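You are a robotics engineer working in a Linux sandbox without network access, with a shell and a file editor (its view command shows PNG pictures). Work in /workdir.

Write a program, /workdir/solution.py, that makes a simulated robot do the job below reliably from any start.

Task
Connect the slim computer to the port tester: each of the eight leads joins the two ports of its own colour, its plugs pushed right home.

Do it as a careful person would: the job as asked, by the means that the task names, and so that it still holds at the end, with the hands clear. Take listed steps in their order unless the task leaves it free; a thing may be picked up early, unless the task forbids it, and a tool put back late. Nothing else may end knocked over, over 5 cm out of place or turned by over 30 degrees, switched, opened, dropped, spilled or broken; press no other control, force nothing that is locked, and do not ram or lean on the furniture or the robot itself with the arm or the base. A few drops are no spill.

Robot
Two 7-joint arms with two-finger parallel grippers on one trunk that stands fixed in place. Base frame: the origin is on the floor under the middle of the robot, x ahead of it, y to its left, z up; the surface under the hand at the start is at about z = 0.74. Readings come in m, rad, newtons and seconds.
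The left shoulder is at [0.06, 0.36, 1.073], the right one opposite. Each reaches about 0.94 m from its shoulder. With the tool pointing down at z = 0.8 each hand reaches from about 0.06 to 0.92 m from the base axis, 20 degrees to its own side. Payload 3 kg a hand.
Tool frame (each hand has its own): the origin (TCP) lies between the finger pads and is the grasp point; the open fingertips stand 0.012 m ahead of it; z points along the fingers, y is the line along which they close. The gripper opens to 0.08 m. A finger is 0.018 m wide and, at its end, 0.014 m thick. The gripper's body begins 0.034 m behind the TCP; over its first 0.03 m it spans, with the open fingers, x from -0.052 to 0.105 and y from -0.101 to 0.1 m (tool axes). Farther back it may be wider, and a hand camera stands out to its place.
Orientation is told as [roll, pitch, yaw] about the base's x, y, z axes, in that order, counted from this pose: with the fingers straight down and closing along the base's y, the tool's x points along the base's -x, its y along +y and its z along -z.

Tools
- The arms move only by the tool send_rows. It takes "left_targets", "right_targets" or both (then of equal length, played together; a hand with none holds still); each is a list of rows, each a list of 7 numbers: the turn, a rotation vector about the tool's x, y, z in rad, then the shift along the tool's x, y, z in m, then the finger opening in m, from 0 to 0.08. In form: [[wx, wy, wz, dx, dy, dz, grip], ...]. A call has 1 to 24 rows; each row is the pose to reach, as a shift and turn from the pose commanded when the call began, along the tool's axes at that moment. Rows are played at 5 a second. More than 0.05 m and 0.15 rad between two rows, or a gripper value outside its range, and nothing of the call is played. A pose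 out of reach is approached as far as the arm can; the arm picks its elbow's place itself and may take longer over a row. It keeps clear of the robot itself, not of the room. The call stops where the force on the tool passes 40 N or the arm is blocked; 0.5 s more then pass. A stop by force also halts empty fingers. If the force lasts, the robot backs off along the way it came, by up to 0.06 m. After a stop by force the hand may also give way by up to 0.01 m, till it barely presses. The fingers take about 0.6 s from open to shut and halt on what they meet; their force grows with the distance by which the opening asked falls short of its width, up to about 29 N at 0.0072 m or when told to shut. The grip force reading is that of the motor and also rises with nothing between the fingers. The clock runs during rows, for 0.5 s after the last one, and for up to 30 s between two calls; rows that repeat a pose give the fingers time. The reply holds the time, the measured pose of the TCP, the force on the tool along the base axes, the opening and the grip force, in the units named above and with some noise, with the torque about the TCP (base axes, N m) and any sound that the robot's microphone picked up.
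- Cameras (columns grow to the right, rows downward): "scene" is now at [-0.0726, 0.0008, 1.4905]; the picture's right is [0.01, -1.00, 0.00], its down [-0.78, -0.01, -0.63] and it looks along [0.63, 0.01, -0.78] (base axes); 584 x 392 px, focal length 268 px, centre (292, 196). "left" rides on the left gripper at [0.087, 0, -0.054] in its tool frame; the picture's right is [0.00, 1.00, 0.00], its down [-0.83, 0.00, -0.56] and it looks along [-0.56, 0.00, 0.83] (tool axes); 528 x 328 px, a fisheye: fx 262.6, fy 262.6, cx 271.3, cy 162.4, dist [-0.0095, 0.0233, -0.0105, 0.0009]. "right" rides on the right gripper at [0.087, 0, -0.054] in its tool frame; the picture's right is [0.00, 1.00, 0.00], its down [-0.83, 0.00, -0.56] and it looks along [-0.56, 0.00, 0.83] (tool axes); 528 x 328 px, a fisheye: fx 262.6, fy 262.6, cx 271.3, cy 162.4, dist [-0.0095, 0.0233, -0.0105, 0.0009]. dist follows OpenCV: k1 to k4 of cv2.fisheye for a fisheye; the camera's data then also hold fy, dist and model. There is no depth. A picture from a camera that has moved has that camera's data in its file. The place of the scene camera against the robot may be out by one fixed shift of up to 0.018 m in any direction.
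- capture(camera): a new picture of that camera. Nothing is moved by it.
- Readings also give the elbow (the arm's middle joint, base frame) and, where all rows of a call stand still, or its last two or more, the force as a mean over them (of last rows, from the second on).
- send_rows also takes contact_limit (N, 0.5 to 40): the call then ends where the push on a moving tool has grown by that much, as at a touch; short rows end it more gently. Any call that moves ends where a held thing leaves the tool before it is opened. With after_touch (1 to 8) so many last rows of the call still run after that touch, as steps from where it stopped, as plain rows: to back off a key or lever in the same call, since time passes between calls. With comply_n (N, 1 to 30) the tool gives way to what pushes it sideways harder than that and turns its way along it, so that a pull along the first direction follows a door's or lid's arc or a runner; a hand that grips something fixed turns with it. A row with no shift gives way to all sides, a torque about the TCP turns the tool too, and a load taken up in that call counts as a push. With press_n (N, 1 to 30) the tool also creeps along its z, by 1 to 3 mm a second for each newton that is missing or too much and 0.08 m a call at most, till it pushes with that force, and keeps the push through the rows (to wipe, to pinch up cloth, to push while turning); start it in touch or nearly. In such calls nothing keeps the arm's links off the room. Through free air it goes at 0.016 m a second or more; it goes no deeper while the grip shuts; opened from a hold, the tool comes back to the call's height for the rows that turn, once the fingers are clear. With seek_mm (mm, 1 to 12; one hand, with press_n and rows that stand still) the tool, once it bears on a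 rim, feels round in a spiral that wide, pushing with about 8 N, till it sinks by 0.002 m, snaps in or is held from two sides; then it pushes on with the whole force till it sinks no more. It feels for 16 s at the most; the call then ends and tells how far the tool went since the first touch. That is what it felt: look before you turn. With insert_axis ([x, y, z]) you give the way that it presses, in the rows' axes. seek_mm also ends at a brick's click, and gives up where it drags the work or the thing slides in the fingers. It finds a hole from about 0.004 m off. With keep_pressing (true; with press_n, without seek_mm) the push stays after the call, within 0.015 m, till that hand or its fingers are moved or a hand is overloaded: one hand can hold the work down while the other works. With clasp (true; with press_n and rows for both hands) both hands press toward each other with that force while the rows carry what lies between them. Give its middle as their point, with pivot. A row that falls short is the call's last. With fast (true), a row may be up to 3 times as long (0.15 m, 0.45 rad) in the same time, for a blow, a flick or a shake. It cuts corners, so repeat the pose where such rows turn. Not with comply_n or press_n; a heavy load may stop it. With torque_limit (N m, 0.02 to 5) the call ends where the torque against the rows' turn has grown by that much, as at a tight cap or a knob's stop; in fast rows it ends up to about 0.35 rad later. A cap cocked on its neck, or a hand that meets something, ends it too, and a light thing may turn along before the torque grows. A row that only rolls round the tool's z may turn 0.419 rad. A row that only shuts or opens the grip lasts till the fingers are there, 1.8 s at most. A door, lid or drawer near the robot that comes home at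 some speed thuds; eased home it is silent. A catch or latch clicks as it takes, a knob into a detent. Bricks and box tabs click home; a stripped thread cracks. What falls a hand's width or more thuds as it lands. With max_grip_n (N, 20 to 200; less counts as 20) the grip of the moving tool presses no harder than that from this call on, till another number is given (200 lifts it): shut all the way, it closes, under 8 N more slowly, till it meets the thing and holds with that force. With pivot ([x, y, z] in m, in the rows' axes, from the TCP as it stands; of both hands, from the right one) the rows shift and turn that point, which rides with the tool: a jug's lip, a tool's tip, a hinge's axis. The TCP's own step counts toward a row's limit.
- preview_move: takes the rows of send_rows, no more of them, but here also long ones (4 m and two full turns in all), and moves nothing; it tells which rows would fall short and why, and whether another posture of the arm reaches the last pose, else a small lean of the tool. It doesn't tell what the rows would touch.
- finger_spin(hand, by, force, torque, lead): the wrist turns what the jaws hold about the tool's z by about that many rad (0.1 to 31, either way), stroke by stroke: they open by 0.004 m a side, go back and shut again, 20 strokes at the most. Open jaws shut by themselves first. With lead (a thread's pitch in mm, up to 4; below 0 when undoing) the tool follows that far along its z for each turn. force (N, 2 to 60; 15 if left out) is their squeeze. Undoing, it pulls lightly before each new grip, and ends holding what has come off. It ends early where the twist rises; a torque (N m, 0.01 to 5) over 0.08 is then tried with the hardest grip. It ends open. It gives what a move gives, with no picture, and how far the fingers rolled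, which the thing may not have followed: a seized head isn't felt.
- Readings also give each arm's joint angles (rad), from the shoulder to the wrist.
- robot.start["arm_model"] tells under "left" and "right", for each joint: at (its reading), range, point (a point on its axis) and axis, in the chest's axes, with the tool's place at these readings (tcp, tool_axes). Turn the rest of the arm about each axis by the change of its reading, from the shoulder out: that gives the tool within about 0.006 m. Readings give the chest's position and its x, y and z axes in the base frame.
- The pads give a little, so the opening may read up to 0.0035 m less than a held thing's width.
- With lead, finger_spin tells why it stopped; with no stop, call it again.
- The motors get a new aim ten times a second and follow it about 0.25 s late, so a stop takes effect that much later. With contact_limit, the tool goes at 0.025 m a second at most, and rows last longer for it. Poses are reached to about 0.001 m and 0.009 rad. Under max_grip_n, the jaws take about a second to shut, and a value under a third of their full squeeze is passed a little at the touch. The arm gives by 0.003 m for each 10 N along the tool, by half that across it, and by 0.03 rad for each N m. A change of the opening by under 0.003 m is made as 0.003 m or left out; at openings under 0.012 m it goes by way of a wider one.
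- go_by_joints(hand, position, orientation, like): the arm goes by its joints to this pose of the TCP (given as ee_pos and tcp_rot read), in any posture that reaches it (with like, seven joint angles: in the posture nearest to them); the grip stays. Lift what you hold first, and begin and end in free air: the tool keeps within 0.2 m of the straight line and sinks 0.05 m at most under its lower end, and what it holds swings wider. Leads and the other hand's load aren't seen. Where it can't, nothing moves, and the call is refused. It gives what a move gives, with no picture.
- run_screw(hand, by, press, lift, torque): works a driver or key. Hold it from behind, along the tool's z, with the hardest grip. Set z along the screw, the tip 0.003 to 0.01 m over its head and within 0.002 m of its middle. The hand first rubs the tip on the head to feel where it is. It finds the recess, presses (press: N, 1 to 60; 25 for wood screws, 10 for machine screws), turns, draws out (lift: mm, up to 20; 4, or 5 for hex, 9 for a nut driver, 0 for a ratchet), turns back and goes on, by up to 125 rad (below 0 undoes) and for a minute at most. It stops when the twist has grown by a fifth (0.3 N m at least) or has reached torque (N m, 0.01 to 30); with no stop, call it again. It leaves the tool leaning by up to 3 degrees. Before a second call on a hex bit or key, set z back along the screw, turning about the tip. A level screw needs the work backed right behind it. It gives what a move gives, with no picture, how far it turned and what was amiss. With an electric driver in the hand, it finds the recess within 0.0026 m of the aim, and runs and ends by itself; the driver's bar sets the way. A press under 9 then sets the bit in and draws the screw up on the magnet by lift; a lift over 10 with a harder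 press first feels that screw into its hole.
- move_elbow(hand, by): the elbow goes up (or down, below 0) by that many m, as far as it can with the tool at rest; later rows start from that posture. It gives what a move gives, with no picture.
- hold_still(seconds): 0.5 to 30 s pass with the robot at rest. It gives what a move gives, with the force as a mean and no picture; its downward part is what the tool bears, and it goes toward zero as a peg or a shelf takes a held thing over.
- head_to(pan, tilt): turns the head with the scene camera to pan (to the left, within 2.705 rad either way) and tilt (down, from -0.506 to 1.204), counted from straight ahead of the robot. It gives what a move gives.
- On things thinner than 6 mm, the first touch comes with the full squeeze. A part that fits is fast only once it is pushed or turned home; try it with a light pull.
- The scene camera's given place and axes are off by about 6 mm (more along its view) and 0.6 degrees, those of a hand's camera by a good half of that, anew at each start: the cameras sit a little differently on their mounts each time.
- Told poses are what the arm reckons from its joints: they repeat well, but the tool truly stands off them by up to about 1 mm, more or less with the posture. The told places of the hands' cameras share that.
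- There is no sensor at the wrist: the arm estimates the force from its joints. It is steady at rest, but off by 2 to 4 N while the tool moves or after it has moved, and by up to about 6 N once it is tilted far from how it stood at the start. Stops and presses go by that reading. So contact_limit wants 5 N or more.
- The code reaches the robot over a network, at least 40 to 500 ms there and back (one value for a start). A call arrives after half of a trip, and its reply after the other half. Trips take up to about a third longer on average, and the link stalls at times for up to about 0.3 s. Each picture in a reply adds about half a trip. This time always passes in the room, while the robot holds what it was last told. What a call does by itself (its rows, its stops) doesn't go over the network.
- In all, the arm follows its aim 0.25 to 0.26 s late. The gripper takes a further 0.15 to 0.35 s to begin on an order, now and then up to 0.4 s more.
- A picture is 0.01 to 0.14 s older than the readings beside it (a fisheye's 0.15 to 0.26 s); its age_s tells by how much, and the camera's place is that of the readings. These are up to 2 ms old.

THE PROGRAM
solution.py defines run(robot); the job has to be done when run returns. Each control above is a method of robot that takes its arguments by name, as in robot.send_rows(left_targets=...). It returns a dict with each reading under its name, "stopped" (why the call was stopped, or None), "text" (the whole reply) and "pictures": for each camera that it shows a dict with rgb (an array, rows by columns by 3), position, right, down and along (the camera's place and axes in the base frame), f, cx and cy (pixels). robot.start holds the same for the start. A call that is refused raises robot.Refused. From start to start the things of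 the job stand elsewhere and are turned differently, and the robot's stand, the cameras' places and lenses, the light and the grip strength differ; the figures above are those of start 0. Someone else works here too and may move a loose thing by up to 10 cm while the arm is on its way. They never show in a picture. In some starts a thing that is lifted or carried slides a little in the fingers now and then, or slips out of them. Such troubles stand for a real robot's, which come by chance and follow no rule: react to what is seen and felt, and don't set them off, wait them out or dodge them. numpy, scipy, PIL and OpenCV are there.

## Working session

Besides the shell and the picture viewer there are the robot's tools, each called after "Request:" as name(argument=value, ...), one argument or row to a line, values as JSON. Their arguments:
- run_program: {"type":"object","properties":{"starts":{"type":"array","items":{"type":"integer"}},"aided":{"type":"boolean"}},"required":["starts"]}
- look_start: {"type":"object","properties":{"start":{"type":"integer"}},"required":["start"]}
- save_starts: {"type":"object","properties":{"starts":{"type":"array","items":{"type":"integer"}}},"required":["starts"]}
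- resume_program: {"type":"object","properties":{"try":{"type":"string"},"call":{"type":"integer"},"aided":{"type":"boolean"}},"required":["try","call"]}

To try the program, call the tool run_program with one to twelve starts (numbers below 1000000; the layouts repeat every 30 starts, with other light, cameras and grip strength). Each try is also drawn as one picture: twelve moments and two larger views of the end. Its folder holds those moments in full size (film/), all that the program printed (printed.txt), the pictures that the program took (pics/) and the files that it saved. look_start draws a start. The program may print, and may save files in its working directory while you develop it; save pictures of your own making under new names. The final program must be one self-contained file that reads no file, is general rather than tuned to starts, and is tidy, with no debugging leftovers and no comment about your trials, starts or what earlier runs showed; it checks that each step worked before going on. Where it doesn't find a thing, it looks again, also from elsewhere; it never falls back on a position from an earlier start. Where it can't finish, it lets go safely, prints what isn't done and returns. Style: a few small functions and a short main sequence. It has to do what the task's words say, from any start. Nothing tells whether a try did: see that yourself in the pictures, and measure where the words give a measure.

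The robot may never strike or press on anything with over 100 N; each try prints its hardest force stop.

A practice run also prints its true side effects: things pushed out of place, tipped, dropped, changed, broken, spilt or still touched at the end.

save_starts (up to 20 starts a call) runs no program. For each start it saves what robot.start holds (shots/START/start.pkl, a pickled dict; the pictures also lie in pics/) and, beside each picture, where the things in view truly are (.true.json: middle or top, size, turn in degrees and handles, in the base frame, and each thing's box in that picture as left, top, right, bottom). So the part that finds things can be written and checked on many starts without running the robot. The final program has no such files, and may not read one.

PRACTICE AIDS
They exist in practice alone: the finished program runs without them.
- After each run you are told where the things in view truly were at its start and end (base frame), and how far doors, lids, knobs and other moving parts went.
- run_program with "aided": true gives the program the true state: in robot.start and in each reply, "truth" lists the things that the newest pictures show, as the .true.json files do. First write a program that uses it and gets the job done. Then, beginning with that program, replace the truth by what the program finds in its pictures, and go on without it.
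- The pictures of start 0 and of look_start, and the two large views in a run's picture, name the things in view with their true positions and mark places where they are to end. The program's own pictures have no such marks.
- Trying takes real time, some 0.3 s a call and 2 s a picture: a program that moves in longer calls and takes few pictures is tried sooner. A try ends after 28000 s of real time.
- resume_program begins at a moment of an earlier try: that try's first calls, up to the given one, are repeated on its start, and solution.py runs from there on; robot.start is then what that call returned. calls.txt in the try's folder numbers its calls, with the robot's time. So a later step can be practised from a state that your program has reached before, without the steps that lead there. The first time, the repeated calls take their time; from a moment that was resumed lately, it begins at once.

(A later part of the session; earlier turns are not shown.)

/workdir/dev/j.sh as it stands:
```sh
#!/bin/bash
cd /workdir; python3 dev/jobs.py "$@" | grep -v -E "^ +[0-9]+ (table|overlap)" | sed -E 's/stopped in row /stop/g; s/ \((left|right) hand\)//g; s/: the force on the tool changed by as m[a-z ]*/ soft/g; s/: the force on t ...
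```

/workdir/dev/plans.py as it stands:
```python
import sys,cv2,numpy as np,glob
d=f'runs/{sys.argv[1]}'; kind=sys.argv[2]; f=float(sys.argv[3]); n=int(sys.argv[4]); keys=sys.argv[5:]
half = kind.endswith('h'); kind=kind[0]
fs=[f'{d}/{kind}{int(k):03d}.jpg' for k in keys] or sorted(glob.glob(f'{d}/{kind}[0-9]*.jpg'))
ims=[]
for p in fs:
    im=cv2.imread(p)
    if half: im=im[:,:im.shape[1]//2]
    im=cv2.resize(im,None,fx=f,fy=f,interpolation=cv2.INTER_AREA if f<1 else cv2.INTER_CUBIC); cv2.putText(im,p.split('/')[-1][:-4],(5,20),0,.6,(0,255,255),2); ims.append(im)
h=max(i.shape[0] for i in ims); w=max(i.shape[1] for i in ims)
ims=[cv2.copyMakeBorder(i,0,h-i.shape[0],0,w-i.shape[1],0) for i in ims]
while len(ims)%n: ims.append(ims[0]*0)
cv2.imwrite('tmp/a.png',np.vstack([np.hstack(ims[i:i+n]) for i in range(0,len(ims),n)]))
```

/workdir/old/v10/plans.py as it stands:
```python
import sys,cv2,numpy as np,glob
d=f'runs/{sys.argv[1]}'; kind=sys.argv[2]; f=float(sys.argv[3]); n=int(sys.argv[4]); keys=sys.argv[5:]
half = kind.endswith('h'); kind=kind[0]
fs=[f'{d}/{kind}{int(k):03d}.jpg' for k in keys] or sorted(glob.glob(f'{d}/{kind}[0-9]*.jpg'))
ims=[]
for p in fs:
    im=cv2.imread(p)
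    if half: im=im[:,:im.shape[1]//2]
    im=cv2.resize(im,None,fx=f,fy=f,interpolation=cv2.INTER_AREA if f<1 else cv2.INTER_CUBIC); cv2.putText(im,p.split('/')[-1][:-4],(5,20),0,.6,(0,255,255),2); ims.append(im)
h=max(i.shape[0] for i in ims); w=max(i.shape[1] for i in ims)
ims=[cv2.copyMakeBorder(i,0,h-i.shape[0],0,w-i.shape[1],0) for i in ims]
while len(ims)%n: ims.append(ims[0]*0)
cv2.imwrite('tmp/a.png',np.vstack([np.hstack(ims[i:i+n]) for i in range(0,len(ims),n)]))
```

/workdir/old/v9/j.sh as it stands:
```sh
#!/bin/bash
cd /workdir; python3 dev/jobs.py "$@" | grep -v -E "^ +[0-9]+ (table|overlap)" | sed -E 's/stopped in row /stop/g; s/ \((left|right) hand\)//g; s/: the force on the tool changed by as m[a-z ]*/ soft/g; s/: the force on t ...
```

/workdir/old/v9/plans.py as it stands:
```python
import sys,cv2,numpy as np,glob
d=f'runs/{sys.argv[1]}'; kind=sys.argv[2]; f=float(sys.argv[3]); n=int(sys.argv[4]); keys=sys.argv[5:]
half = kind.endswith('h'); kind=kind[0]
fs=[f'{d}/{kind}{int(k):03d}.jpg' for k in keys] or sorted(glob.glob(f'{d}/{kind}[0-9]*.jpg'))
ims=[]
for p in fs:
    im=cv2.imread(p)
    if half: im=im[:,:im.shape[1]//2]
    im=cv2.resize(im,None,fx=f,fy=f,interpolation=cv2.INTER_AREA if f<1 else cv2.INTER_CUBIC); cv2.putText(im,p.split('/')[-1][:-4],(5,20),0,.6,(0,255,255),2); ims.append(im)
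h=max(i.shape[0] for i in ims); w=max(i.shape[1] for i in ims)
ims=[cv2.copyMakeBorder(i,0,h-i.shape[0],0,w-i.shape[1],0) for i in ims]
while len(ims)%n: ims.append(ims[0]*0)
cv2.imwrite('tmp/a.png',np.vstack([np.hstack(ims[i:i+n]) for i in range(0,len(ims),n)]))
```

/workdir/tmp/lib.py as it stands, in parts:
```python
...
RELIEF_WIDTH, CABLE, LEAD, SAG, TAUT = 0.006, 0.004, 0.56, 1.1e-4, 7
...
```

```bash
cd /workdir; for f in $(grep -l -E "regrip2 [0-9.]+ -?1\.57" runs/0[3-5]*/log.txt); do echo "== $f"; grep -E -A60 "regrip2 [0-9.]+ -?1\.57" $f | grep -E "regrip2|pushed|JOB" | head -8 | cut -c1-110; done; for k in 047_start28:701 045_start21:581 039_start125:951 039_start120:1013 038_start160:602; do echo "== $k"; awk -v k=${k#*:} '{n=substr($1,2)+0} n>=k' runs/${k%:*}/log.txt | grep -E "regrip2|pushed|JOB" | head -7 | cut -c1-110; done
```

```text
== runs/037_start120/log.txt
[378 t=655 p90] regrip2 0.0218 1.5707963267948966 [ 0.253  0.606  0.724  2.046  1.552  0.18  -2.306]
[400 t=706 p93] regrip2 0.0104 0.0 [ 0.042  0.745  0.977  2.075  1.295  0.009 -0.62 ]
[421 t=742 p95] pushed left red (0, 0) 1.0 {'snap'}
[432 t=766 p99] JOB left pink insert 0.0
[442 t=783 p101] JOB right pink insert 0.0
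== runs/037_start126/log.txt
[683 t=1110 p183] regrip2 0.019 1.5707963267948966 [ 0.164  0.592  0.585  2.012  1.23   0.368 -2.115]
[700 t=1143 p186] regrip2 0.0185 1.5707963267948966 [-0.222  0.829  0.993  2.1    0.611  0.11  -1.738]
[721 t=1194 p192] JOB left blue insert 1.89
[741 t=1220 p202] JOB left blue insert 2.6
[769 t=1259 p214] JOB left blue insert 2.6
== runs/037_start127/log.txt
[988 t=1760 p273] regrip2 0.0192 1.5707963267948966 [-0.195  0.895  1.023  2.155  0.239 -0.016 -1.377]
[1006 t=1795 p275] pushed left red (0, 0) -7.4 set()
[1013 t=1803 p276] pushed left red (0, 0.0015) -7.5 set()
[1020 t=1810 p277] pushed left red (0, -0.0015) -7.6 set()
[1032 t=1824 p278] pushed left red (0.0015, 0) 2.2 {'snap'}
[1042 t=1844 p282] JOB left pink insert 1.0
[1051 t=1860 p284] JOB right pink insert 0.0
== runs/037_start129/log.txt
[1128 t=2084 p260] regrip2 0.0152 -1.5707963267948966 [-0.3    0.805  0.962  2.073  0.59   0.216 -1.768]
[1147 t=2118 p262] pushed right blue (0, 0) -1.1 {'snap'}
== runs/038_start150/log.txt
[741 t=1319 p147] regrip2 0.0143 1.5707963267948966 [-1.187 -1.016  1.929  2.119  2.126  1.18  -1.979]
[773 t=1369 p149] pushed left yellow (0, 0) -0.1 {'snap'}
[788 t=1398 p154] JOB left green insert 1.0
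[798 t=1413 p156] JOB right green insert 0.0
[834 t=1501 p165] JOB left green move 1.35
== runs/039_start100/log.txt
[169 t=367 p55] regrip2 0.0155 -1.5707963267948966 [-0.056  0.869  1.065  2.182  0.62  -0.14  -1.613]
[190 t=409 p57] pushed right blue (0, 0) -0.7 {'snap'}
[201 t=430 p61] JOB left blue insert 2.58
[222 t=462 p64] pushed left blue (0, 0) -7.5 set()
[235 t=477 p65] pushed left blue (0, 0.0015) -5.5 set()
[1858 t=3834 p544] regrip2 0.0142 1.5707963267948966 [-0.14   0.616  1.028  2.236  1.511  0.11  -2.412]
[1883 t=3874 p546] pushed left yellow (0, 0) 0.1 {'snap'}
[1900 t=3903 p554] JOB right blue tug 5.17
== runs/039_start120/log.txt
[1181 t=2489 p290] regrip2 0.0196 -1.5707963267948966 [-1.281 -0.752  2.014  2.255  2.011  1.073 -2.166]
[1205 t=2533 p292] pushed right red (0, 0) 0.4 {'snap'}
[1216 t=2556 p296] JOB left green insert 0.0
[1226 t=2574 p298] JOB right green insert 0.0
[1253 t=2622 p301] pushed left green (0, 0) 0.0 {'snap'}
== runs/039_start126/log.txt
[424 t=849 p111] regrip2 0.0143 -1.5707963267948966 [-0.136  0.981  0.962  1.983 -0.115  0.066 -1.072]
[448 t=892 p113] pushed right yellow (0, 0) 0.7 {'snap'}
[458 t=909 p117] JOB left green move 1.59
[488 t=976 p127] JOB left pink insert 1.0
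== runs/044_start42/log.txt
[1036 t=2713 p232] regrip2 0.0154 -1.5707963267948966 [-0.342  0.735  0.899  2.079  0.735  0.323 -1.925]
[1052 t=2754 p234] pushed right blue (0, 0) -8.8 set()
[1059 t=2763 p235] pushed right blue (0, 0.0015) -8.5 set()
[1070 t=2778 p236] pushed right blue (0, -0.0015) 0.2 {'snap'}
== runs/044_start47/log.txt
[344 t=717 p97] regrip2 0.0153 1.5707963267948966 [-0.211  0.876  0.935  1.981  0.377  0.195 -1.548]
[366 t=754 p99] pushed left blue (0, 0) 1.0 {'snap'}
[377 t=777 p103] JOB right orange insert 1.0
[387 t=793 p105] JOB left orange insert 0.0
== runs/045_start20/log.txt
[2123 t=5606 p664] regrip2 0.0152 -1.5707963267948966 [-1.248 -0.827  1.991  2.227  2.051  1.108 -2.124]
[2145 t=5656 p666] pushed right blue (0, 0) 1.2 {'snap'}
[2157 t=5706 p670] JOB right green tug 5.86
[2180 t=5787 p676] JOB right green comb 2.12
== 047_start28:701
[701 t=1562 p142] pushed left red (-0.0015, 0) -9.6 set()
[718 t=1590 p144] pushed right red (0, 0) 0.3 {'snap'}
[734 t=1646 p145] regrip2 0.0104 0.0 [ 0.36   0.944  0.463  1.422  0.744  0.464 -0.066]
[764 t=1697 p147] pushed left red (0, 0) 1.3 {'snap'}
[775 t=1734 p151] JOB left black insert 0.21
[786 t=1753 p153] JOB right black insert 0.07
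[811 t=1798 p156] pushed left black (0, 0) 0.7 {'snap'}
== 045_start21:581
[581 t=1270 p136] pushed left blue (-0.0015, 0) -8.1 set()
[598 t=1303 p138] pushed right blue (0, 0) 0.3 {'snap'}
[615 t=1359 p139] regrip2 0.0078 0.0 [ 0.325  0.393  0.344  2.199  1.492  0.517 -0.728]
[636 t=1398 p141] pushed left blue (0, 0) 2.0 {'snap'}
[648 t=1443 p145] JOB left black insert 1.0
[658 t=1462 p147] JOB right black insert 0.0
[685 t=1515 p150] pushed left black (0, 0) 0.9 {'snap'}
== 039_start125:951
[951 t=2066 p275] pushed left red (-0.0015, 0) -8.4 set()
[966 t=2103 p277] regrip2 0.0105 0.0 [ 0.197  0.782  0.874  1.951  1.206  0.016 -0.492]
[993 t=2150 p279] pushed left red (0, 0) 1.1 {'snap'}
[1004 t=2174 p283] JOB right blue tug 10.91
[1064 t=2295 p303] JOB right red tug 2.74
[1086 t=2378 p309] JOB right red insert 1.01
[1113 t=2426 p312] pushed right red (0, 0) -7.3 set()
== 039_start120:1013
[1013 t=2077 p246] pushed right red (-0.0015, 0) -8.7 set()
[1031 t=2109 p248] pushed left red (0, 0) 0.8 {'snap'}
[1045 t=2140 p249] regrip2 0.0104 -0.0 [-0.232  0.798  1.157  2.224  1.264 -0.049 -0.714]
[1076 t=2217 p259] JOB right red tug 3.45
[1097 t=2293 p265] JOB right red move 1.56
[1128 t=2375 p276] JOB left black move 1.35
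[1157 t=2436 p286] JOB right red insert 1.01
== 038_start160:602
[602 t=1230 p124] pushed right red (-0.0015, 0) -9.0 set()
[617 t=1268 p126] regrip2 0.0105 -0.0 [ 0.503  0.531  0.475  2.033  1.66   0.281 -0.728]
[640 t=1311 p128] pushed right red (0, 0) 0.2 {'snap'}
[659 t=1354 p134] JOB left white insert 0.21
[671 t=1376 p136] JOB right white insert 0.0
[698 t=1429 p139] pushed left white (0, 0) 0.8 {'snap'}
[715 t=1459 p140] pushed right white (0, 0) 0.2 {'snap'}
```

Request:
run_program(
  starts=[282,283,284,285,288,289,291,293,294,295],
)

```text
start 282: the program ran to its end; ended at 1734 s after 798 calls; force stops 0; side effects: none; picture: runs/051_start282/film.png
truly, at the start (base frame, m): black test lead middle [0.485, 0.062, 0.742]; black test plug middle [0.481, 0.365, 0.746], turned 1.0 degrees; black test plug middle [0.489, -0.242, 0.746], turned -179.0 degrees; red test lead middle [0.561, 0.184, 0.742]; red test plug middle [0.54, 0.486, 0.745], turned 4.0 degrees; red test plug middle [0.583, -0.118, 0.745], turned -176.0 degrees; blue test lead middle [0.673, 0.065, 0.743]; blue test plug middle [0.668, 0.367, 0.744], turned 1.0 degrees; blue test plug middle [0.677, -0.236, 0.744], turned -179.0 degrees; white test lead middle [0.507, 0.162, 0.742]; white test plug middle [0.492, 0.464, 0.744], turned 3.0 degrees; white test plug middle [0.523, -0.14, 0.744], turned -177.0 degrees; yellow test lead middle [0.649, 0.136, 0.742]; yellow test plug middle [0.661, 0.439, 0.746], turned -2.0 degrees; yellow test plug middle [0.637, -0.166, 0.746], turned 178.0 degrees; green test lead middle [0.732, 0.234, 0.742]
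truly, at the end (base frame, m): black test lead middle [0.609, 0.203, 0.76]; black test plug middle [0.739, 0.385, 0.782], turned -86.0 degrees; black test plug middle [0.751, 0.051, 0.782], turned -95.0 degrees; red test lead middle [0.616, 0.171, 0.755]; red test plug middle [0.742, 0.355, 0.782], turned -86.0 degrees; red test plug middle [0.747, -0.008, 0.782], turned -95.0 degrees; blue test lead middle [0.649, 0.132, 0.756]; blue test plug middle [0.744, 0.325, 0.782], turned -86.0 degrees; blue test plug middle [0.754, 0.08, 0.783], turned -92.0 degrees; white test lead middle [0.613, 0.117, 0.759]; white test plug middle [0.746, 0.295, 0.782], turned -86.0 degrees; white test plug middle [0.743, -0.068, 0.782], turned -94.0 degrees; yellow test lead middle [0.631, 0.132, 0.754]; yellow test plug middle [0.751, 0.265, 0.782], turned -86.0 degrees; yellow test plug middle [0.753, 0.021, 0.782], turned -93.0 degrees; green test lead middle [0.638, 0.064, 0.755]

start 283: the program ran to its end; ended at 1548 s after 710 calls; force stops 0; side effects: none; picture: runs/051_start283/film.png
truly, at the start (base frame, m): black test lead middle [0.433, -0.085, 0.742]; black test plug middle [0.418, 0.218, 0.746], turned 3.0 degrees; black test plug middle [0.447, -0.388, 0.746], turned -177.0 degrees; red test lead middle [0.497, 0.116, 0.743]; red test plug middle [0.464, 0.407, 0.745], turned -6.0 degrees; red test plug middle [0.534, -0.177, 0.745], turned -173.0 degrees; blue test lead middle [0.617, -0.016, 0.742]; blue test plug middle [0.612, 0.287, 0.746], turned 2.0 degrees; blue test plug middle [0.624, -0.318, 0.744], turned -178.0 degrees; white test lead middle [0.469, 0.049, 0.744]; white test plug middle [0.493, 0.349, 0.744], turned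 -3.0 degrees; white test plug middle [0.479, -0.248, 0.745], turned -163.0 degrees; yellow test lead middle [0.567, 0.042, 0.742]; yellow test plug middle [0.563, 0.345, 0.746], turned 1.0 degrees; yellow test plug middle [0.57, -0.262, 0.746], turned -179.0 degrees; green test lead middle [0.665, 0.014, 0.742]
truly, at the end (base frame, m): black test lead middle [0.571, 0.076, 0.761]; black test plug middle [0.69, 0.282, 0.782], turned -89.0 degrees; black test plug middle [0.689, -0.051, 0.782], turned -87.0 degrees; red test lead middle [0.571, 0.057, 0.756]; red test plug middle [0.691, 0.252, 0.782], turned -89.0 degrees; red test plug middle [0.693, -0.111, 0.782], turned -87.0 degrees; blue test lead middle [0.609, 0.035, 0.755]; blue test plug middle [0.691, 0.222, 0.782], turned -89.0 degrees; blue test plug middle [0.688, -0.022, 0.782], turned -85.0 degrees; white test lead middle [0.569, 0.029, 0.765]; white test plug middle [0.692, 0.192, 0.782], turned -89.0 degrees; white test plug middle [0.697, -0.171, 0.782], turned -87.0 degrees; yellow test lead middle [0.589, 0.037, 0.756]; yellow test plug middle [0.696, 0.162, 0.782], turned -90.0 degrees; yellow test plug middle [0.695, -0.082, 0.782], turned -85.0 degrees; green test lead middle [0.58, -0.031, 0.756]

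start 284: the program ran to its end; ended at 1955 s after 861 calls; force stops 0; side effects: none; picture: runs/051_start284/film.png
truly, at the start (base frame, m): black test lead middle [0.364, 0.033, 0.744]; black test plug middle [0.341, 0.332, 0.746], turned -11.0 degrees; black test plug middle [0.413, -0.265, 0.746], turned -171.0 degrees; red test lead middle [0.428, 0.1, 0.742]; red test plug middle [0.428, 0.403, 0.745], turned 0.0 degrees; red test plug middle [0.428, -0.202, 0.745], turned -180.0 degrees; blue test lead middle [0.533, 0.148, 0.743]; blue test plug middle [0.566, 0.448, 0.744], turned -5.0 degrees; blue test plug middle [0.479, -0.148, 0.75], turned 161.0 degrees; white test lead middle [0.366, 0.131, 0.742]; white test plug middle [0.37, 0.433, 0.744], turned -1.0 degrees; white test plug middle [0.358, -0.171, 0.744], turned 179.0 degrees; yellow test lead middle [0.498, -0.042, 0.743]; yellow test plug middle [0.46, 0.259, 0.746], turned 6.0 degrees; yellow test plug middle [0.538, -0.343, 0.746], turned -173.0 degrees; green test lead middle [0.549, 0.108, 0.743]
truly, at the end (base frame, m): black test lead middle [0.455, 0.115, 0.761]; black test plug middle [0.593, -0.01, 0.782], turned -95.0 degrees; red test lead middle [0.461, 0.102, 0.755]; red test plug middle [0.578, 0.288, 0.782], turned -82.0 degrees; red test plug middle [0.588, -0.07, 0.782], turned -94.0 degrees; blue test lead middle [0.483, 0.081, 0.758]; blue test plug middle [0.583, 0.258, 0.782], turned -81.0 degrees; blue test plug middle [0.596, 0.019, 0.782], turned -92.0 degrees; white test lead middle [0.452, 0.057, 0.76]; white test plug middle [0.587, 0.228, 0.782], turned -81.0 degrees; white test plug middle [0.584, -0.129, 0.782], turned -95.0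 degrees; yellow test lead middle [0.458, 0.057, 0.755]; yellow test plug middle [0.595, 0.199, 0.782], turned -81.0 degrees; yellow test plug middle [0.594, -0.041, 0.782], turned -93.0 degrees; green test lead middle [0.486, 0.0, 0.754]; green test plug middle [0.599, 0.17, 0.782], turned -81.0 degrees

start 285: the program ran to its end; ended at 1635 s after 774 calls; force stops 0; side effects: none; picture: runs/051_start285/film.png
truly, at the start (base frame, m): black test lead middle [0.393, 0.012, 0.743]; black test plug middle [0.373, 0.308, 0.746], turned -12.0 degrees; black test plug middle [0.418, -0.284, 0.746], turned -171.0 degrees; red test lead middle [0.442, 0.11, 0.742]; red test plug middle [0.45, 0.412, 0.745], turned -2.0 degrees; red test plug middle [0.433, -0.193, 0.745], turned 178.0 degrees; blue test lead middle [0.507, 0.034, 0.742]; blue test plug middle [0.512, 0.336, 0.744], turned -1.0 degrees; blue test plug middle [0.502, -0.269, 0.744], turned 179.0 degrees; white test lead middle [0.345, 0.133, 0.742]; white test plug middle [0.339, 0.436, 0.744], turned 0.0 degrees; white test plug middle [0.354, -0.169, 0.744], turned -179.0 degrees; yellow test lead middle [0.453, 0.004, 0.742]; yellow test plug middle [0.466, 0.307, 0.746], turned -7.0 degrees; yellow test plug middle [0.453, -0.299, 0.746], turned -180.0 degrees; green test lead middle [0.594, 0.109, 0.742]
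truly, at the end (base frame, m): black test lead middle [0.473, 0.134, 0.758]; black test plug middle [0.594, -0.006, 0.782], turned -86.0 degrees; red test lead middle [0.481, 0.105, 0.756]; red test plug middle [0.609, 0.295, 0.782], turned -90.0 degrees; red test plug middle [0.598, -0.065, 0.782], turned -88.0 degrees; blue test lead middle [0.513, 0.081, 0.756]; blue test plug middle [0.61, 0.265, 0.782], turned -90.0 degrees; blue test plug middle [0.593, 0.024, 0.782], turned -84.0 degrees; white test lead middle [0.475, 0.058, 0.762]; white test plug middle [0.61, 0.235, 0.782], turned -90.0 degrees; white test plug middle [0.602, -0.125, 0.782], turned -87.0 degrees; yellow test lead middle [0.491, 0.036, 0.757]; yellow test plug middle [0.613, 0.205, 0.782], turned -90.0 degrees; yellow test plug middle [0.6, -0.036, 0.782], turned -85.0 degrees; green test lead middle [0.514, 0.031, 0.756]; green test plug middle [0.612, 0.175, 0.782], turned -91.0 degrees

start 288: the program ran to its end; ended at 2266 s after 1008 calls; force stops 0; side effects: none; picture: runs/051_start288/film.png
truly, at the start (base frame, m): black test lead middle [0.489, 0.116, 0.742]; black test plug middle [0.498, 0.42, 0.746], turned -2.0 degrees; black test plug middle [0.48, -0.187, 0.746], turned 178.0 degrees; red test lead middle [0.571, 0.072, 0.742]; red test plug middle [0.579, 0.375, 0.745], turned -1.0 degrees; red test plug middle [0.564, -0.23, 0.745], turned 179.0 degrees; blue test lead middle [0.667, 0.04, 0.742]; blue test plug middle [0.664, 0.343, 0.744], turned 1.0 degrees; blue test plug middle [0.671, -0.262, 0.744], turned -179.0 degrees; white test lead middle [0.524, 0.136, 0.742]; white test plug middle [0.533, 0.439, 0.744], turned -2.0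 degrees; white test plug middle [0.515, -0.166, 0.744], turned 178.0 degrees; yellow test lead middle [0.604, 0.024, 0.743]; yellow test plug middle [0.563, 0.321, 0.747], turned 23.0 degrees; yellow test plug middle [0.605, -0.279, 0.746], turned 179.0 degrees; green test lead middle [0.687, 0.119, 0.742]
truly, at the end (base frame, m): black test lead middle [0.608, 0.13, 0.759]; black test plug middle [0.729, 0.327, 0.782], turned -91.0 degrees; black test plug middle [0.724, -0.009, 0.782], turned -86.0 degrees; red test lead middle [0.611, 0.093, 0.753]; red test plug middle [0.729, 0.297, 0.782], turned -90.0 degrees; red test plug middle [0.728, -0.069, 0.781], turned -87.0 degrees; blue test lead middle [0.64, 0.082, 0.755]; blue test plug middle [0.729, 0.267, 0.782], turned -91.0 degrees; blue test plug middle [0.723, 0.02, 0.782], turned -84.0 degrees; white test lead middle [0.602, 0.055, 0.755]; white test plug middle [0.728, 0.237, 0.782], turned -90.0 degrees; white test plug middle [0.733, -0.128, 0.781], turned -87.0 degrees; yellow test lead middle [0.612, 0.065, 0.757]; yellow test plug middle [0.731, 0.206, 0.782], turned -91.0 degrees; yellow test plug middle [0.73, -0.039, 0.782], turned -85.0 degrees; green test lead middle [0.614, 0.014, 0.755]

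start 289: the program ran to its end; ended at 2069 s after 967 calls; force stops 1, the hardest at 40 N; side effects: none; picture: runs/051_start289/film.png
truly, at the start (base frame, m): black test lead middle [0.483, 0.013, 0.742]; black test plug middle [0.489, 0.317, 0.746], turned -1.0 degrees; black test plug middle [0.476, -0.291, 0.746], turned 179.0 degrees; red test lead middle [0.622, -0.02, 0.742]; red test plug middle [0.614, 0.281, 0.745], turned 10.0 degrees; red test plug middle [0.628, -0.322, 0.745], turned -178.0 degrees; blue test lead middle [0.66, -0.051, 0.742]; blue test plug middle [0.655, 0.252, 0.744], turned 1.0 degrees; blue test plug middle [0.665, -0.353, 0.744], turned -179.0 degrees; white test lead middle [0.562, 0.089, 0.742]; white test plug middle [0.613, 0.383, 0.744], turned -21.0 degrees; white test plug middle [0.517, -0.207, 0.744], turned 173.0 degrees; yellow test lead middle [0.599, -0.082, 0.742]; yellow test plug middle [0.607, 0.221, 0.746], turned -2.0 degrees; yellow test plug middle [0.588, -0.386, 0.746], turned 177.0 degrees; green test lead middle [0.72, -0.054, 0.742]
truly, at the end (base frame, m): black test lead middle [0.593, 0.039, 0.755]; black test plug middle [0.715, 0.232, 0.782], turned -85.0 degrees; black test plug middle [0.732, -0.089, 0.781], turned -92.0 degrees; red test lead middle [0.61, -0.011, 0.757]; red test plug middle [0.718, 0.202, 0.782], turned -85.0 degrees; red test plug middle [0.729, -0.15, 0.782], turned -89.0 degrees; blue test lead middle [0.62, -0.008, 0.758]; blue test plug middle [0.721, 0.172, 0.782], turned -85.0 degrees; blue test plug middle [0.734, -0.059, 0.782], turned -92.0 degrees; white test lead middle [0.604, -0.02, 0.756]; white test plug middle [0.723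, 0.142, 0.782], turned -86.0 degrees; white test plug middle [0.728, -0.209, 0.781], turned -92.0 degrees; yellow test lead middle [0.614, -0.045, 0.758]; yellow test plug middle [0.729, 0.113, 0.782], turned -85.0 degrees; yellow test plug middle [0.734, -0.12, 0.782], turned -92.0 degrees; green test lead middle [0.61, -0.059, 0.759]

start 291: the program ran to its end; ended at 2552 s after 1068 calls; force stops 0; side effects: none; picture: runs/051_start291/film.png
truly, at the start (base frame, m): black test lead middle [0.4, -0.165, 0.744]; black test plug middle [0.396, 0.138, 0.746], turned 8.0 degrees; black test plug middle [0.395, -0.468, 0.746], turned 180.0 degrees; red test lead middle [0.448, 0.018, 0.743]; red test plug middle [0.425, 0.319, 0.745], turned 4.0 degrees; red test plug middle [0.483, -0.282, 0.748], turned -168.0 degrees; blue test lead middle [0.658, -0.02, 0.742]; blue test plug middle [0.694, 0.28, 0.744], turned -6.0 degrees; blue test plug middle [0.622, -0.32, 0.744], turned 173.0 degrees; white test lead middle [0.394, -0.024, 0.743]; white test plug middle [0.376, 0.277, 0.744], turned 4.0 degrees; white test plug middle [0.408, -0.325, 0.744], turned -177.0 degrees; yellow test lead middle [0.553, -0.103, 0.743]; yellow test plug middle [0.518, 0.192, 0.746], turned -9.0 degrees; yellow test plug middle [0.583, -0.403, 0.746], turned -173.0 degrees; green test lead middle [0.643, -0.137, 0.743]
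truly, at the end (base frame, m): black test lead middle [0.523, -0.012, 0.757]; black test plug middle [0.654, 0.173, 0.782], turned -88.0 degrees; black test plug middle [0.659, -0.149, 0.782], turned -91.0 degrees; red test lead middle [0.53, -0.059, 0.759]; red test plug middle [0.655, 0.143, 0.782], turned -88.0 degrees; red test plug middle [0.659, -0.209, 0.782], turned -91.0 degrees; blue test lead middle [0.561, 0.029, 0.754]; blue test plug middle [0.656, 0.113, 0.782], turned -89.0 degrees; blue test plug middle [0.66, -0.119, 0.782], turned 89.0 degrees; white test lead middle [0.526, -0.077, 0.762]; white test plug middle [0.657, 0.083, 0.782], turned -89.0 degrees; white test plug middle [0.658, -0.269, 0.782], turned -91.0 degrees; yellow test lead middle [0.557, -0.132, 0.754]; yellow test plug middle [0.66, 0.053, 0.782], turned -88.0 degrees; yellow test plug middle [0.662, -0.18, 0.782], turned -89.0 degrees; green test lead middle [0.54, -0.121, 0.759]

start 293: the program ran to its end; ended at 1903 s after 866 calls; force stops 0; side effects: none; picture: runs/051_start293/film.png
truly, at the start (base frame, m): black test lead middle [0.414, 0.027, 0.743]; black test plug middle [0.386, 0.328, 0.746], turned 5.0 degrees; black test plug middle [0.44, -0.274, 0.746], turned -175.0 degrees; red test lead middle [0.511, 0.198, 0.743]; red test plug middle [0.561, 0.494, 0.745], turned -4.0 degrees; red test plug middle [0.452, -0.096, 0.746], turned 157.0 degrees; blue test lead middle [0.548, 0.073, 0.743]; blue test plug middle [0.56, 0.374, 0.744], turned 1.0 degrees; blue test plug middle [0.559, -0.227, 0.744], turned -180.0 degrees; white test lead middle [0.424, 0.179, 0.742]; white test plug middle [0.43, 0.481, 0.744], turned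 -1.0 degrees; white test plug middle [0.415, -0.124, 0.744], turned 176.0 degrees; yellow test lead middle [0.523, 0.1, 0.743]; yellow test plug middle [0.519, 0.403, 0.746], turned 2.0 degrees; yellow test plug middle [0.524, -0.204, 0.746], turned -180.0 degrees; green test lead middle [0.609, 0.118, 0.742]
truly, at the end (base frame, m): black test lead middle [0.519, 0.2, 0.756]; black test plug middle [0.654, 0.053, 0.782], turned -91.0 degrees; red test lead middle [0.54, 0.187, 0.754]; red test plug middle [0.652, 0.351, 0.782], turned -90.0 degrees; red test plug middle [0.653, -0.005, 0.782], turned -94.0 degrees; blue test lead middle [0.569, 0.118, 0.759]; blue test plug middle [0.652, 0.32, 0.782], turned -88.0 degrees; blue test plug middle [0.655, 0.083, 0.781], turned -90.0 degrees; white test lead middle [0.522, 0.114, 0.757]; white test plug middle [0.653, 0.29, 0.782], turned -89.0 degrees; white test plug middle [0.652, -0.066, 0.781], turned -91.0 degrees; yellow test lead middle [0.545, 0.128, 0.757]; yellow test plug middle [0.656, 0.261, 0.782], turned -90.0 degrees; yellow test plug middle [0.657, 0.023, 0.782], turned -90.0 degrees; green test lead middle [0.538, 0.078, 0.755]; green test plug middle [0.656, 0.23, 0.782], turned -89.0 degrees

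start 294: the program ran to its end; ended at 2538 s after 1102 calls; force stops 2, the hardest at 40 N; side effects: none; picture: runs/051_start294/film.png
truly, at the start (base frame, m): black test lead middle [0.386, 0.037, 0.742]; black test plug middle [0.392, 0.341, 0.746], turned -1.0 degrees; black test plug middle [0.381, -0.266, 0.746], turned 179.0 degrees; red test lead middle [0.435, 0.171, 0.742]; red test plug middle [0.404, 0.469, 0.745], turned 8.0 degrees; red test plug middle [0.474, -0.127, 0.745], turned -172.0 degrees; blue test lead middle [0.6, 0.033, 0.743]; blue test plug middle [0.564, 0.324, 0.744], turned -5.0 degrees; blue test plug middle [0.607, -0.262, 0.744], turned -176.0 degrees; white test lead middle [0.454, 0.169, 0.743]; white test plug middle [0.49, 0.464, 0.744], turned -6.0 degrees; white test plug middle [0.421, -0.123, 0.744], turned -175.0 degrees; yellow test lead middle [0.506, -0.013, 0.742]; yellow test plug middle [0.495, 0.291, 0.746], turned 2.0 degrees; yellow test plug middle [0.516, -0.316, 0.746], turned -178.0 degrees; green test lead middle [0.579, 0.139, 0.742]
truly, at the end (base frame, m): black test lead middle [0.498, 0.159, 0.758]; black test plug middle [0.645, 0.001, 0.782], turned -91.0 degrees; red test lead middle [0.517, 0.099, 0.757]; red test plug middle [0.624, 0.304, 0.782], turned -93.0 degrees; red test plug middle [0.645, -0.058, 0.782], turned -90.0 degrees; blue test lead middle [0.568, 0.096, 0.756]; blue test plug middle [0.622, 0.274, 0.782], turned -93.0 degrees; blue test plug middle [0.646, 0.032, 0.782], turned -92.0 degrees; white test lead middle [0.506, 0.069, 0.758]; white test plug middle [0.62, 0.244, 0.782], turned -93.0 degrees; white test plug middle [0.645, -0.119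, 0.782], turned -90.0 degrees; yellow test lead middle [0.529, 0.05, 0.754]; yellow test plug middle [0.622, 0.214, 0.782], turned -93.0 degrees; yellow test plug middle [0.649, -0.029, 0.782], turned -89.0 degrees; green test lead middle [0.542, 0.001, 0.763]; green test plug middle [0.619, 0.185, 0.782], turned -93.0 degrees

start 295: the program ran to its end; ended at 2027 s after 945 calls; force stops 0; side effects: none; picture: runs/051_start295/film.png
truly, at the start (base frame, m): black test lead middle [0.412, -0.06, 0.742]; black test plug middle [0.41, 0.244, 0.746], turned 0.0 degrees; black test plug middle [0.414, -0.364, 0.746], turned -180.0 degrees; red test lead middle [0.573, -0.073, 0.742]; red test plug middle [0.562, 0.229, 0.745], turned 3.0 degrees; red test plug middle [0.585, -0.376, 0.745], turned -178.0 degrees; blue test lead middle [0.619, -0.122, 0.742]; blue test plug middle [0.61, 0.18, 0.744], turned 2.0 degrees; blue test plug middle [0.629, -0.424, 0.744], turned -178.0 degrees; white test lead middle [0.496, -0.053, 0.743]; white test plug middle [0.493, 0.245, 0.744], turned 9.0 degrees; white test plug middle [0.472, -0.352, 0.744], turned 178.0 degrees; yellow test lead middle [0.558, -0.153, 0.743]; yellow test plug middle [0.494, 0.138, 0.75], turned 27.0 degrees; yellow test plug middle [0.571, -0.455, 0.746], turned -179.0 degrees; green test lead middle [0.675, 0.0, 0.742]
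truly, at the end (base frame, m): black test lead middle [0.555, 0.006, 0.758]; black test plug middle [0.686, 0.198, 0.782], turned -86.0 degrees; black test plug middle [0.689, -0.14, 0.782], turned -92.0 degrees; red test lead middle [0.586, -0.047, 0.756]; red test plug middle [0.689, 0.168, 0.782], turned -86.0 degrees; red test plug middle [0.688, -0.201, 0.782], turned -90.0 degrees; blue test lead middle [0.58, -0.042, 0.753]; blue test plug middle [0.691, 0.138, 0.782], turned -86.0 degrees; blue test plug middle [0.69, -0.11, 0.782], turned -92.0 degrees; white test lead middle [0.562, -0.07, 0.757]; white test plug middle [0.693, 0.108, 0.782], turned -86.0 degrees; white test plug middle [0.687, -0.26, 0.781], turned -91.0 degrees; yellow test lead middle [0.585, -0.078, 0.757]; yellow test plug middle [0.698, 0.078, 0.782], turned -86.0 degrees; yellow test plug middle [0.692, -0.171, 0.782], turned -89.0 degrees; green test lead middle [0.596, -0.096, 0.753]
```

```bash
cd /workdir; cat > dev/chk.sh <<'E'
#!/bin/bash
cd /workdir; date
for r in runs/$1_*; do echo "$r seats=$(grep -c '\]    seat ' $r/log.txt) bad=$(grep -E 'Not plugged|Stopped' $r/log.txt $r/printed.txt| wc -l) thud=$(grep -c thud $r/log.txt) pop=$(grep -c -w pop $r/log.txt) TAUT=$(grep -c TAUT $r/log.txt) CAUGHT=$(grep -c CAUGHT $r/log.txt) PRESS=$(grep -c PRESS $r/log.txt) jobs=$(grep -c JOB $r/log.txt) maxgap=$(grep ' seat ' $r/log.txt | tail -16 | awk '{print $7}' | sort -g | tail -1)"; done
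E
chmod +x dev/chk.sh; dev/chk.sh 051
```

```text
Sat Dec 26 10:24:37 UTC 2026
runs/051_start282 seats=16 bad=0 thud=0 pop=0 TAUT=0 CAUGHT=0 PRESS=0 jobs=23 maxgap=0.8
runs/051_start283 seats=16 bad=0 thud=0 pop=0 TAUT=0 CAUGHT=0 PRESS=0 jobs=20 maxgap=1.0
runs/051_start284 seats=16 bad=0 thud=0 pop=0 TAUT=0 CAUGHT=0 PRESS=0 jobs=24 maxgap=0.8
runs/051_start285 seats=16 bad=0 thud=0 pop=0 TAUT=0 CAUGHT=0 PRESS=0 jobs=22 maxgap=0.8
runs/051_start288 seats=16 bad=0 thud=1 pop=0 TAUT=1 CAUGHT=0 PRESS=0 jobs=29 maxgap=0.8
runs/051_start289 seats=16 bad=0 thud=0 pop=0 TAUT=0 CAUGHT=3 PRESS=0 jobs=29 maxgap=0.8
runs/051_start291 seats=16 bad=0 thud=0 pop=0 TAUT=0 CAUGHT=0 PRESS=0 jobs=28 maxgap=0.6
runs/051_start293 seats=16 bad=0 thud=0 pop=0 TAUT=0 CAUGHT=0 PRESS=0 jobs=21 maxgap=0.8
runs/051_start294 seats=16 bad=0 thud=0 pop=0 TAUT=0 CAUGHT=0 PRESS=0 jobs=36 maxgap=0.8
runs/051_start295 seats=16 bad=0 thud=1 pop=0 TAUT=2 CAUGHT=0 PRESS=0 jobs=25 maxgap=0.6
```

```bash
cd /workdir; for s in 289 294 288 295; do W=230 dev/j.sh 051_start$s | grep -v covered | grep -B1 -A1 -E "HARD|CAUGHT|thud|TAUT|LOST"; echo; done; grep -n -B4 -A4 -E "passed its l" runs/051_start289/log.txt runs/051_start294/log.txt | cut -c1-260
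```

```text
145 p56 Rblu move 1.48: fit0.88 move(1.55 b6 p0.34) w15.1 put <stop2 soft>
   158 CAUGHT right [0.6957 -0.3726 0.8383 0.002 0.339 -1.564] [1.3 0. 0.9]
 <stop8 soft>
   162 CAUGHT right [0.6401 -0.42 0.9391 0.438 -0.005 -0.983] [-0.4 1.2 1.5]
174 p64 Lora move 1.55: fit0.82 move(1.59 b14 p0.50) w8.7 put
--
276 p102 Lpin insert 1.86: fit0.41
 move(4.0 b21) dn1.2 <stop2 HARD> w2.7
300 p109 Rora insert 2.77: fit0.5
 move(4.0 b21) <stop7 soft> w8.5 put <stop7 soft>
   313 CAUGHT right [0.5565 -0.3096 0.9294 0.003 -0.004 -1.101] [0.4 1.6 0.9]
329 p116 Lwhi insert 0.0: fit0.85 insert(0.0 b23) w15.3

320 p98 Rora move 6.0: fit0.83 move(6.0 b21) w8.4 put
343 p104 Rora tug 4.46: <stop2 HARD> tug 0.0024
362 p110 Rora tug 6.7: tug 0.0024
--
427 p128 Rora tug 6.14: <stop12 soft> tug 0.003
447 p134 Rora tug 7.86: <stop2 HARD> tug 0.0024
466 p140 Rora tug 7.66: <stop12 soft> tug 0.003

539 p117 Lbla insert 0.21: fit0.87 insert(0.21 b41) r5.9 w5.9
551 p119 Rbla insert 0.0: fit0.85 insert(0.0 b25) w10.9 <thud | stop10 LOST> TAUT put
581 p127 Lbla move 1.2: fit0.88 move(1.2 b25) w10.9 put

 r0.0 w0.0
241 p71 Lyel insert 2.47: fit0.89 insert(2.32 b37) r5.6 w5.6 <stop2 LOST> TAUT
269 p78 Rora insert 3.0: fit0.82 insert(3.0 b21) <stop7 soft> dn6.1
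--
 w8.7
285 p82 Lora insert 1.15: fit0.79 insert(1.09 b14) w12.0 e-0.7/0.131 OK2.9 <stop14 soft> TAUT <thud> regrip 0.0025 <left far> <stop4 soft> put
351 p92 Lred move 1.2: fit0.88 up[-0.7, 6.5] move(1.32 b29) w19.3 put

runs/051_start289/log.txt-283-[280 t=589 p104] fit pink 0.41 [0.5348 0.1533 0.7447] [ 0.0013 -0.0266  1.5361] 1.0 [-0.3 -1. ]
runs/051_start289/log.txt-284-[280 t=589 p104]    covered pink left 1.0
runs/051_start289/log.txt-285-[280 t=589 p104] WAY ('move', np.float64(4.0), np.float64(0.01), array([-0.021 ,  0.0103,  0.    ]))
runs/051_start289/log.txt-286-[284 t=596 p104] down [-0.6 -0.3  1.2  3.  -3.  -4. ] [-0.2  0.5  1.9] [ 0.567  0.553 -0.099  2.257  0.148  0.342  1.876]
runs/051_start289/log.txt:287:[285 t=598 p104]    reply: stopped in row 2 (left hand): the force on the tool passed its limit at 40 N (the readings are from after the stop); the commanded pose is now the measured one
runs/051_start289/log.txt-288-[285 t=598 p104] took left pink 0.0027 [ 0.0219 -0.0175  0.005   0.003 ] [0.1 1.1 0.8]
runs/051_start289/log.txt-289-[293 t=629 p105] CHECKPOINT 293 [([0.001298, 0.000157, 0.001335, -0.004288, 0.004165, -0.001607], [0.737562, 0.128664, 0.781681, 0.001395, -0.0, 0.080189], ['black', 'red', 'blue', 'white', 'yellow', 'green', 'pink', 'orange'], []
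runs/051_start289/log.txt-290-[299 t=635 p109] box left 238 [ 0.4 -0.4 -0.4 -2.4 -0.1 -0.5] 0.76
runs/051_start289/log.txt-291-[299 t=635 p109] box right 252 [ 0.  -0.1  0.3  0.6  0.5  0.3] 0.8
--
runs/051_start294/log.txt-389-[342 t=862 p104]   end pink right 1.43 [-0.182 -0.403 -1.543] insert 0.0
runs/051_start294/log.txt-390-[342 t=862 p104]   end orange left 1.46 [-0.122  0.359  1.2  ] insert 0.0
runs/051_start294/log.txt-391-[342 t=862 p104]   end orange right 1.5 [-0.104 -0.239 -1.543] insert 0.0
runs/051_start294/log.txt-392-[343 t=867 p104] JOB right orange tug 4.46
runs/051_start294/log.txt:393:[346 t=875 p104]    reply: stopped in row 2 (right hand): the force on the tool passed its limit at 40 N (the readings are from after the stop); the commanded pose is now the measured one
runs/051_start294/log.txt-394-[346 t=875 p104] tug 0.0024 [ 2.5  2.2 -0.7  0.  -2.   0. ] [ 0.5355 -0.1022  0.753   0.      0.     -1.249 ] [ 0.54   -0.1327  0.74    0.      0.     -1.5708] -0.06
runs/051_start294/log.txt-395-[355 t=917 p106] CHECKPOINT 355 [([-0.00062, -0.002319, -0.00713, 0.001429, 0.001814, 0.003963], [0.632148, 0.228067, 0.781556, -0.008539, 0.000988, -0.062073], ['black', 'red', 'blue', 'white', 'yellow', 'green', 'pink', 'orange'
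runs/051_start294/log.txt-396-[361 t=923 p110] box left 246 [ 0.1  0.2 -0.2 -0.  -0.1 -0.2] 0.8
runs/051_start294/log.txt-397-[361 t=923 p110] box right 247 [-0.2  0.  -0.1  0.1 -0.7 -0.2] 0.77
--
runs/051_start294/log.txt-518-[446 t=1169 p134]   end pink right 1.43 [-0.181 -0.402 -1.543] insert 0.0
runs/051_start294/log.txt-519-[446 t=1169 p134]   end orange left 1.47 [-0.123  0.36   1.26 ] insert 0.0
runs/051_start294/log.txt-520-[446 t=1169 p134]   end orange right 1.49 [-0.108 -0.228 -1.543] insert 0.46
runs/051_start294/log.txt-521-[447 t=1174 p134] JOB right orange tug 7.86
runs/051_start294/log.txt:522:[450 t=1183 p134]    reply: stopped in row 2 (right hand): the force on the tool passed its limit at 40 N (the readings are from after the stop); the commanded pose is now the measured one
runs/051_start294/log.txt-523-[450 t=1183 p134] tug 0.0024 [  0.8  -0.6  -0.7 -11.   -2.    5. ] [ 0.5324 -0.0903  0.753   0.      0.     -1.249 ] [ 0.5399 -0.1228  0.74    0.      0.     -1.5708] -0.06
runs/051_start294/log.txt-524-[459 t=1226 p136] CHECKPOINT 459 [([-0.00062, -0.002319, -0.00713, 0.001429, 0.001814, 0.003963], [0.632011, 0.228111, 0.781634, -0.008225, 0.001033, -0.061687], ['black', 'red', 'blue', 'white', 'yellow', 'green', 'pink', 'orange
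runs/051_start294/log.txt-525-[465 t=1231 p140] box left 245 [-0.   0.2 -0.1  0.6 -0.8 -0.2] 0.79
runs/051_start294/log.txt-526-[465 t=1231 p140] box right 252 [ 0.2  0.1 -0.3  2.1 -0.3  1.8] 0.77
```

```bash
cd /workdir; for s in 294 289; do W=200 dev/j.sh 051_start$s | grep -v covered; echo; done; python3 dev/plans.py 051_start294 s 0.6 2 80 104 128 146
```

```text
== 051_start294
   20 left 5.0 blaredbluwhiyelgrepinora [0.6327 0.2284 0.7813 -0.0044 0.0012 -0.0626] 0.26 [1. 1. 1. 0.7 1. 1. 1. 1.]
   39 right 5.2 blublayelredpinwhioragre [0.6579 -0.0738 0.7816 0.0019 0.0045 -0.0079] 0.19 [1. 1. 0.9 1. 1. 0.4 1. 1.]
50 p22 Rora move 1.2: fit0.83 move(1.2 b21) w8.4 put
73 p28 Rora move 2.0: fit0.83 move(2.0 b21) w8.6 put
96 p34 Rora move 2.83: fit0.83 move(2.8 b21) w8.6 put
119 p40 Rgre rake 1.8: fit0.81 rake(1.8 b17 p-0.16) dn1.2 len0.064
141 p48 Rgre move 1.32: fit0.82 move(1.32 b28) w8.4 put
163 p54 Rgre move 2.0: fit0.8 up[-0.9, 5.0] move(2.0 b21) w8.6 put
186 p60 Rgre move 2.86: fit0.81 up[-0.1, 3.5] move(3.66 b28) w8.4 <stop4 soft> put
212 p66 Lblu rake 3.8: fit0.9 rake(3.8 b18 p-0.16) dn2.3 len0.054
233 p74 Rora move 4.6: fit0.83 move(4.6 b21) w8.4 put
255 p80 Rora move 4.4: fit0.83 move(4.4 b21) w8.6 put
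278 p86 Rora tug 3.66: tug 0.0019
297 p92 Rora move 5.2: fit0.83 move(5.2 b21) w8.4 put
320 p98 Rora move 6.0: fit0.83 move(6.0 b21) w8.4 put
343 p104 Rora tug 4.46: <stop2 HARD> tug 0.0024
362 p110 Rora tug 6.7: tug 0.0024
381 p116 Rora move 7.8: fit0.83 move(7.8 b21) w8.4 put
404 p122 Rora move 7.6: fit0.83 move(7.66 b25) w8.4 put
427 p128 Rora tug 6.14: <stop12 soft> tug 0.003
447 p134 Rora tug 7.86: <stop2 HARD> tug 0.0024
466 p140 Rora tug 7.66: <stop12 soft> tug 0.003
486 p146 Lyel insert 1.0: fit0.87 insert(1.0 b21) w14.0
496 p148 Ryel insert 0.0: fit0.89 insert(0.0 b21) w14.0 e-0.5/0.001 ~ OK0.3 e-1.0/-0.003 OK1.3
557 p156 Lblu insert 1.0: fit0.86 insert(1.0 b23) dn1.3 w14.6
567 p158 Rblu insert 0.0: fit0.89 insert(0.0 b23) w15.1 e-1.0/-0.003 ~ OK0.3 e-1.3/-0.002 ~ OK1.4
622 p166 Lpin insert 0.0: fit0.8 insert(0.0 b21) w8.4
632 p168 Rpin insert 0.0: fit0.8 insert(0.0 b21) w8.4 e-0.8/0.042 OK0.7 e-0.9/-0.096 OK1.1
693 p176 Rred insert 0.81: fit0.91 insert(0.87 b23) w19.2
702 p178 Lred insert 0.21: fit0.9 insert(0.22 b39) r5.7 w5.7 e-1.1/0.005 OK1.5 regrip 0.01 regrip2 0.01 r5.9 w5.9 <right far> e-1.4/0.002 OK0.9
782 p188 Lora insert 1.0: fit0.84 insert(1.0 b21) <stop7 soft> w8.4
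791 p190 Rora insert 0.0: fit0.83 insert(0.0 b21) w8.4 e0.0/0.003 OK0.4 e-0.9/-0.098 OK1.2 BOXl205[-0.6, -0.1, 1.7, 1.8]
853 p198 Rgre insert 1.0: fit0.72 up[-1.1, 4.1] insert(3.0 b21) dn2.0 w8.4
863 p200 Lgre insert 0.0: fit0.83 insert(0.0 b21) w8.6 e-0.3/-0.011 ~ OK3.1 e-1.0/-0.016 OK1.0
927 p208 Lwhi insert 0.21: fit0.84 insert(0.21 b39) r5.1 r5.1 w5.1
942 p210 Rwhi insert 0.0: fit0.82 roll0.2 insert(0.0 b23) w15.1 e-0.7/-0.017 OK0.8 e-0.5/0.014 OK0.7
998 p218 Lbla insert 0.21: fit0.87 insert(0.21 b41) r5.7 w5.7
1009 p220 Rbla insert 0.0: fit0.87 insert(0.0 b25) w10.5 e-0.4/-0.143 ~ OK0.1 e-0.9/-0.104 OK1.6

== 051_start289
   20 left 4.6 blaredbluwhiyelgrepinora [0.7377 0.1283 0.7815 0.0013 0.0035 0.0805] 0.19 [1. 1. 1. 0.8 1. 1. 1. 1.]
   39 right 4.6 blublayelredpinwhioragre [0.7423 -0.1648 0.7812 0.0015 0.001 -0.0384] 0.18 [1. 1. 0.9 0.9 1. 0.5 1. 1.]
56 p26 Rgre move 1.4: fit0.82 move(1.4 b21 p0.34) w8.8 put
83 p36 Lgre comb 3.24: len0.115
101 p42 Rora rake 3.14: fit0.82 rake(3.13 b16 p-0.33) len0.102
123 p50 Lgre move 3.08: fit0.86 move(3.82 b28) dn1.2 w8.8 put
145 p56 Rblu move 1.48: fit0.88 move(1.55 b6 p0.34) w15.1 put <stop2 soft>
   158 CAUGHT right [0.6957 -0.3726 0.8383 0.002 0.339 -1.564] [1.3 0. 0.9]
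 <stop8 soft>
   162 CAUGHT right [0.6401 -0.42 0.9391 0.438 -0.005 -0.983] [-0.4 1.2 1.5]
174 p64 Lora move 1.55: fit0.82 move(1.59 b14 p0.50) w8.7 put
196 p70 Rora insert 1.0: fit0.79 insert(1.03 b17) dn3.0 dn1.5
   209 SLIDE 0.05
 <stop13 soft>
230 p82 Rora insert 1.87: fit0.58 NOWAY
253 p92 Lpin insert 1.0: fit0.39 NOWAY
276 p102 Lpin insert 1.86: fit0.41
 move(4.0 b21) dn1.2 <stop2 HARD> w2.7
300 p109 Rora insert 2.77: fit0.5
 move(4.0 b21) <stop7 soft> w8.5 put <stop7 soft>
   313 CAUGHT right [0.5565 -0.3096 0.9294 0.003 -0.004 -1.101] [0.4 1.6 0.9]
329 p116 Lwhi insert 0.0: fit0.85 insert(0.0 b23) w15.3
339 p118 Rwhi insert 0.0: fit0.88 insert(0.0 b23) w15.3 e-0.2/0.0 OK0.0 e0.1/-0.001 OK0.6
396 p126 Lpin insert 2.2: fit0.8 insert(2.2 b21) w8.8
405 p128 Rpin insert 0.0: fit0.8 insert(0.0 b21) w9.0 e-0.6/0.03 OK0.6 e-1.0/-0.008 ~ OK1.1
466 p136 Rora insert 3.0: fit0.8 insert(3.45 b17) <stop7 soft> w8.7
476 p138 Lora insert 0.0: fit0.83 insert(0.0 b21) w8.7 e-1.0/-0.003 ~ OK1.6 e-0.5/0.031 OK0.9
537 p146 Lblu insert 3.21: fit0.87 insert(3.21 b39) <stop5 soft> dn10.6 <stop7 soft> dn5.4 <stop6 soft> dn8.6
569 p155 Lgre insert 0.0: fit0.8 insert(0.0 b21) w8.8
578 p157 Rgre insert 0.0: fit0.82 insert(0.0 b21) w8.8 e-0.3/0.034 ~ OK0.7 e-1.0/0.007 OK0.7
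638 p165 Lred insert 0.0: fit0.89 insert(0.0 b23) w19.4
647 p167 Rred insert 0.0: fit0.91 insert(0.0 b23) w19.4 e-0.8/0.015 OK0.5 e-1.5/0.005 OK1.0
701 p175 Ryel insert 0.32: fit0.89 insert(0.21 b37) r6.0 w6.0
712 p177 Lyel insert 0.21: fit0.88 insert(0.31 b37) r6.1 w6.1 e-0.5/-0.046 OK0.0 e-0.0/-0.014 OK0.5
774 p185 Lblu move 1.2: fit0.89 move(1.2 b23) w15.3 put
796 p191 Lblu insert 1.01: fit0.89 insert(1.01 b39) r5.8 w5.8
808 p193 Rblu insert 0.0: fit0.89 insert(0.0 b23) w15.3 e-0.7/-0.009 ~ OK0.6 e-1.2/0.009 ~ OK0.9
865 p201 Lbla insert 0.21: fit0.87 insert(0.21 b41) r6.1 w6.1
876 p203 Rbla insert 0.0: fit0.86 insert(0.0 b25) w11.1 e-0.4/0.06 OK0.8 e-0.6/0.046 ~ OK0.9
```

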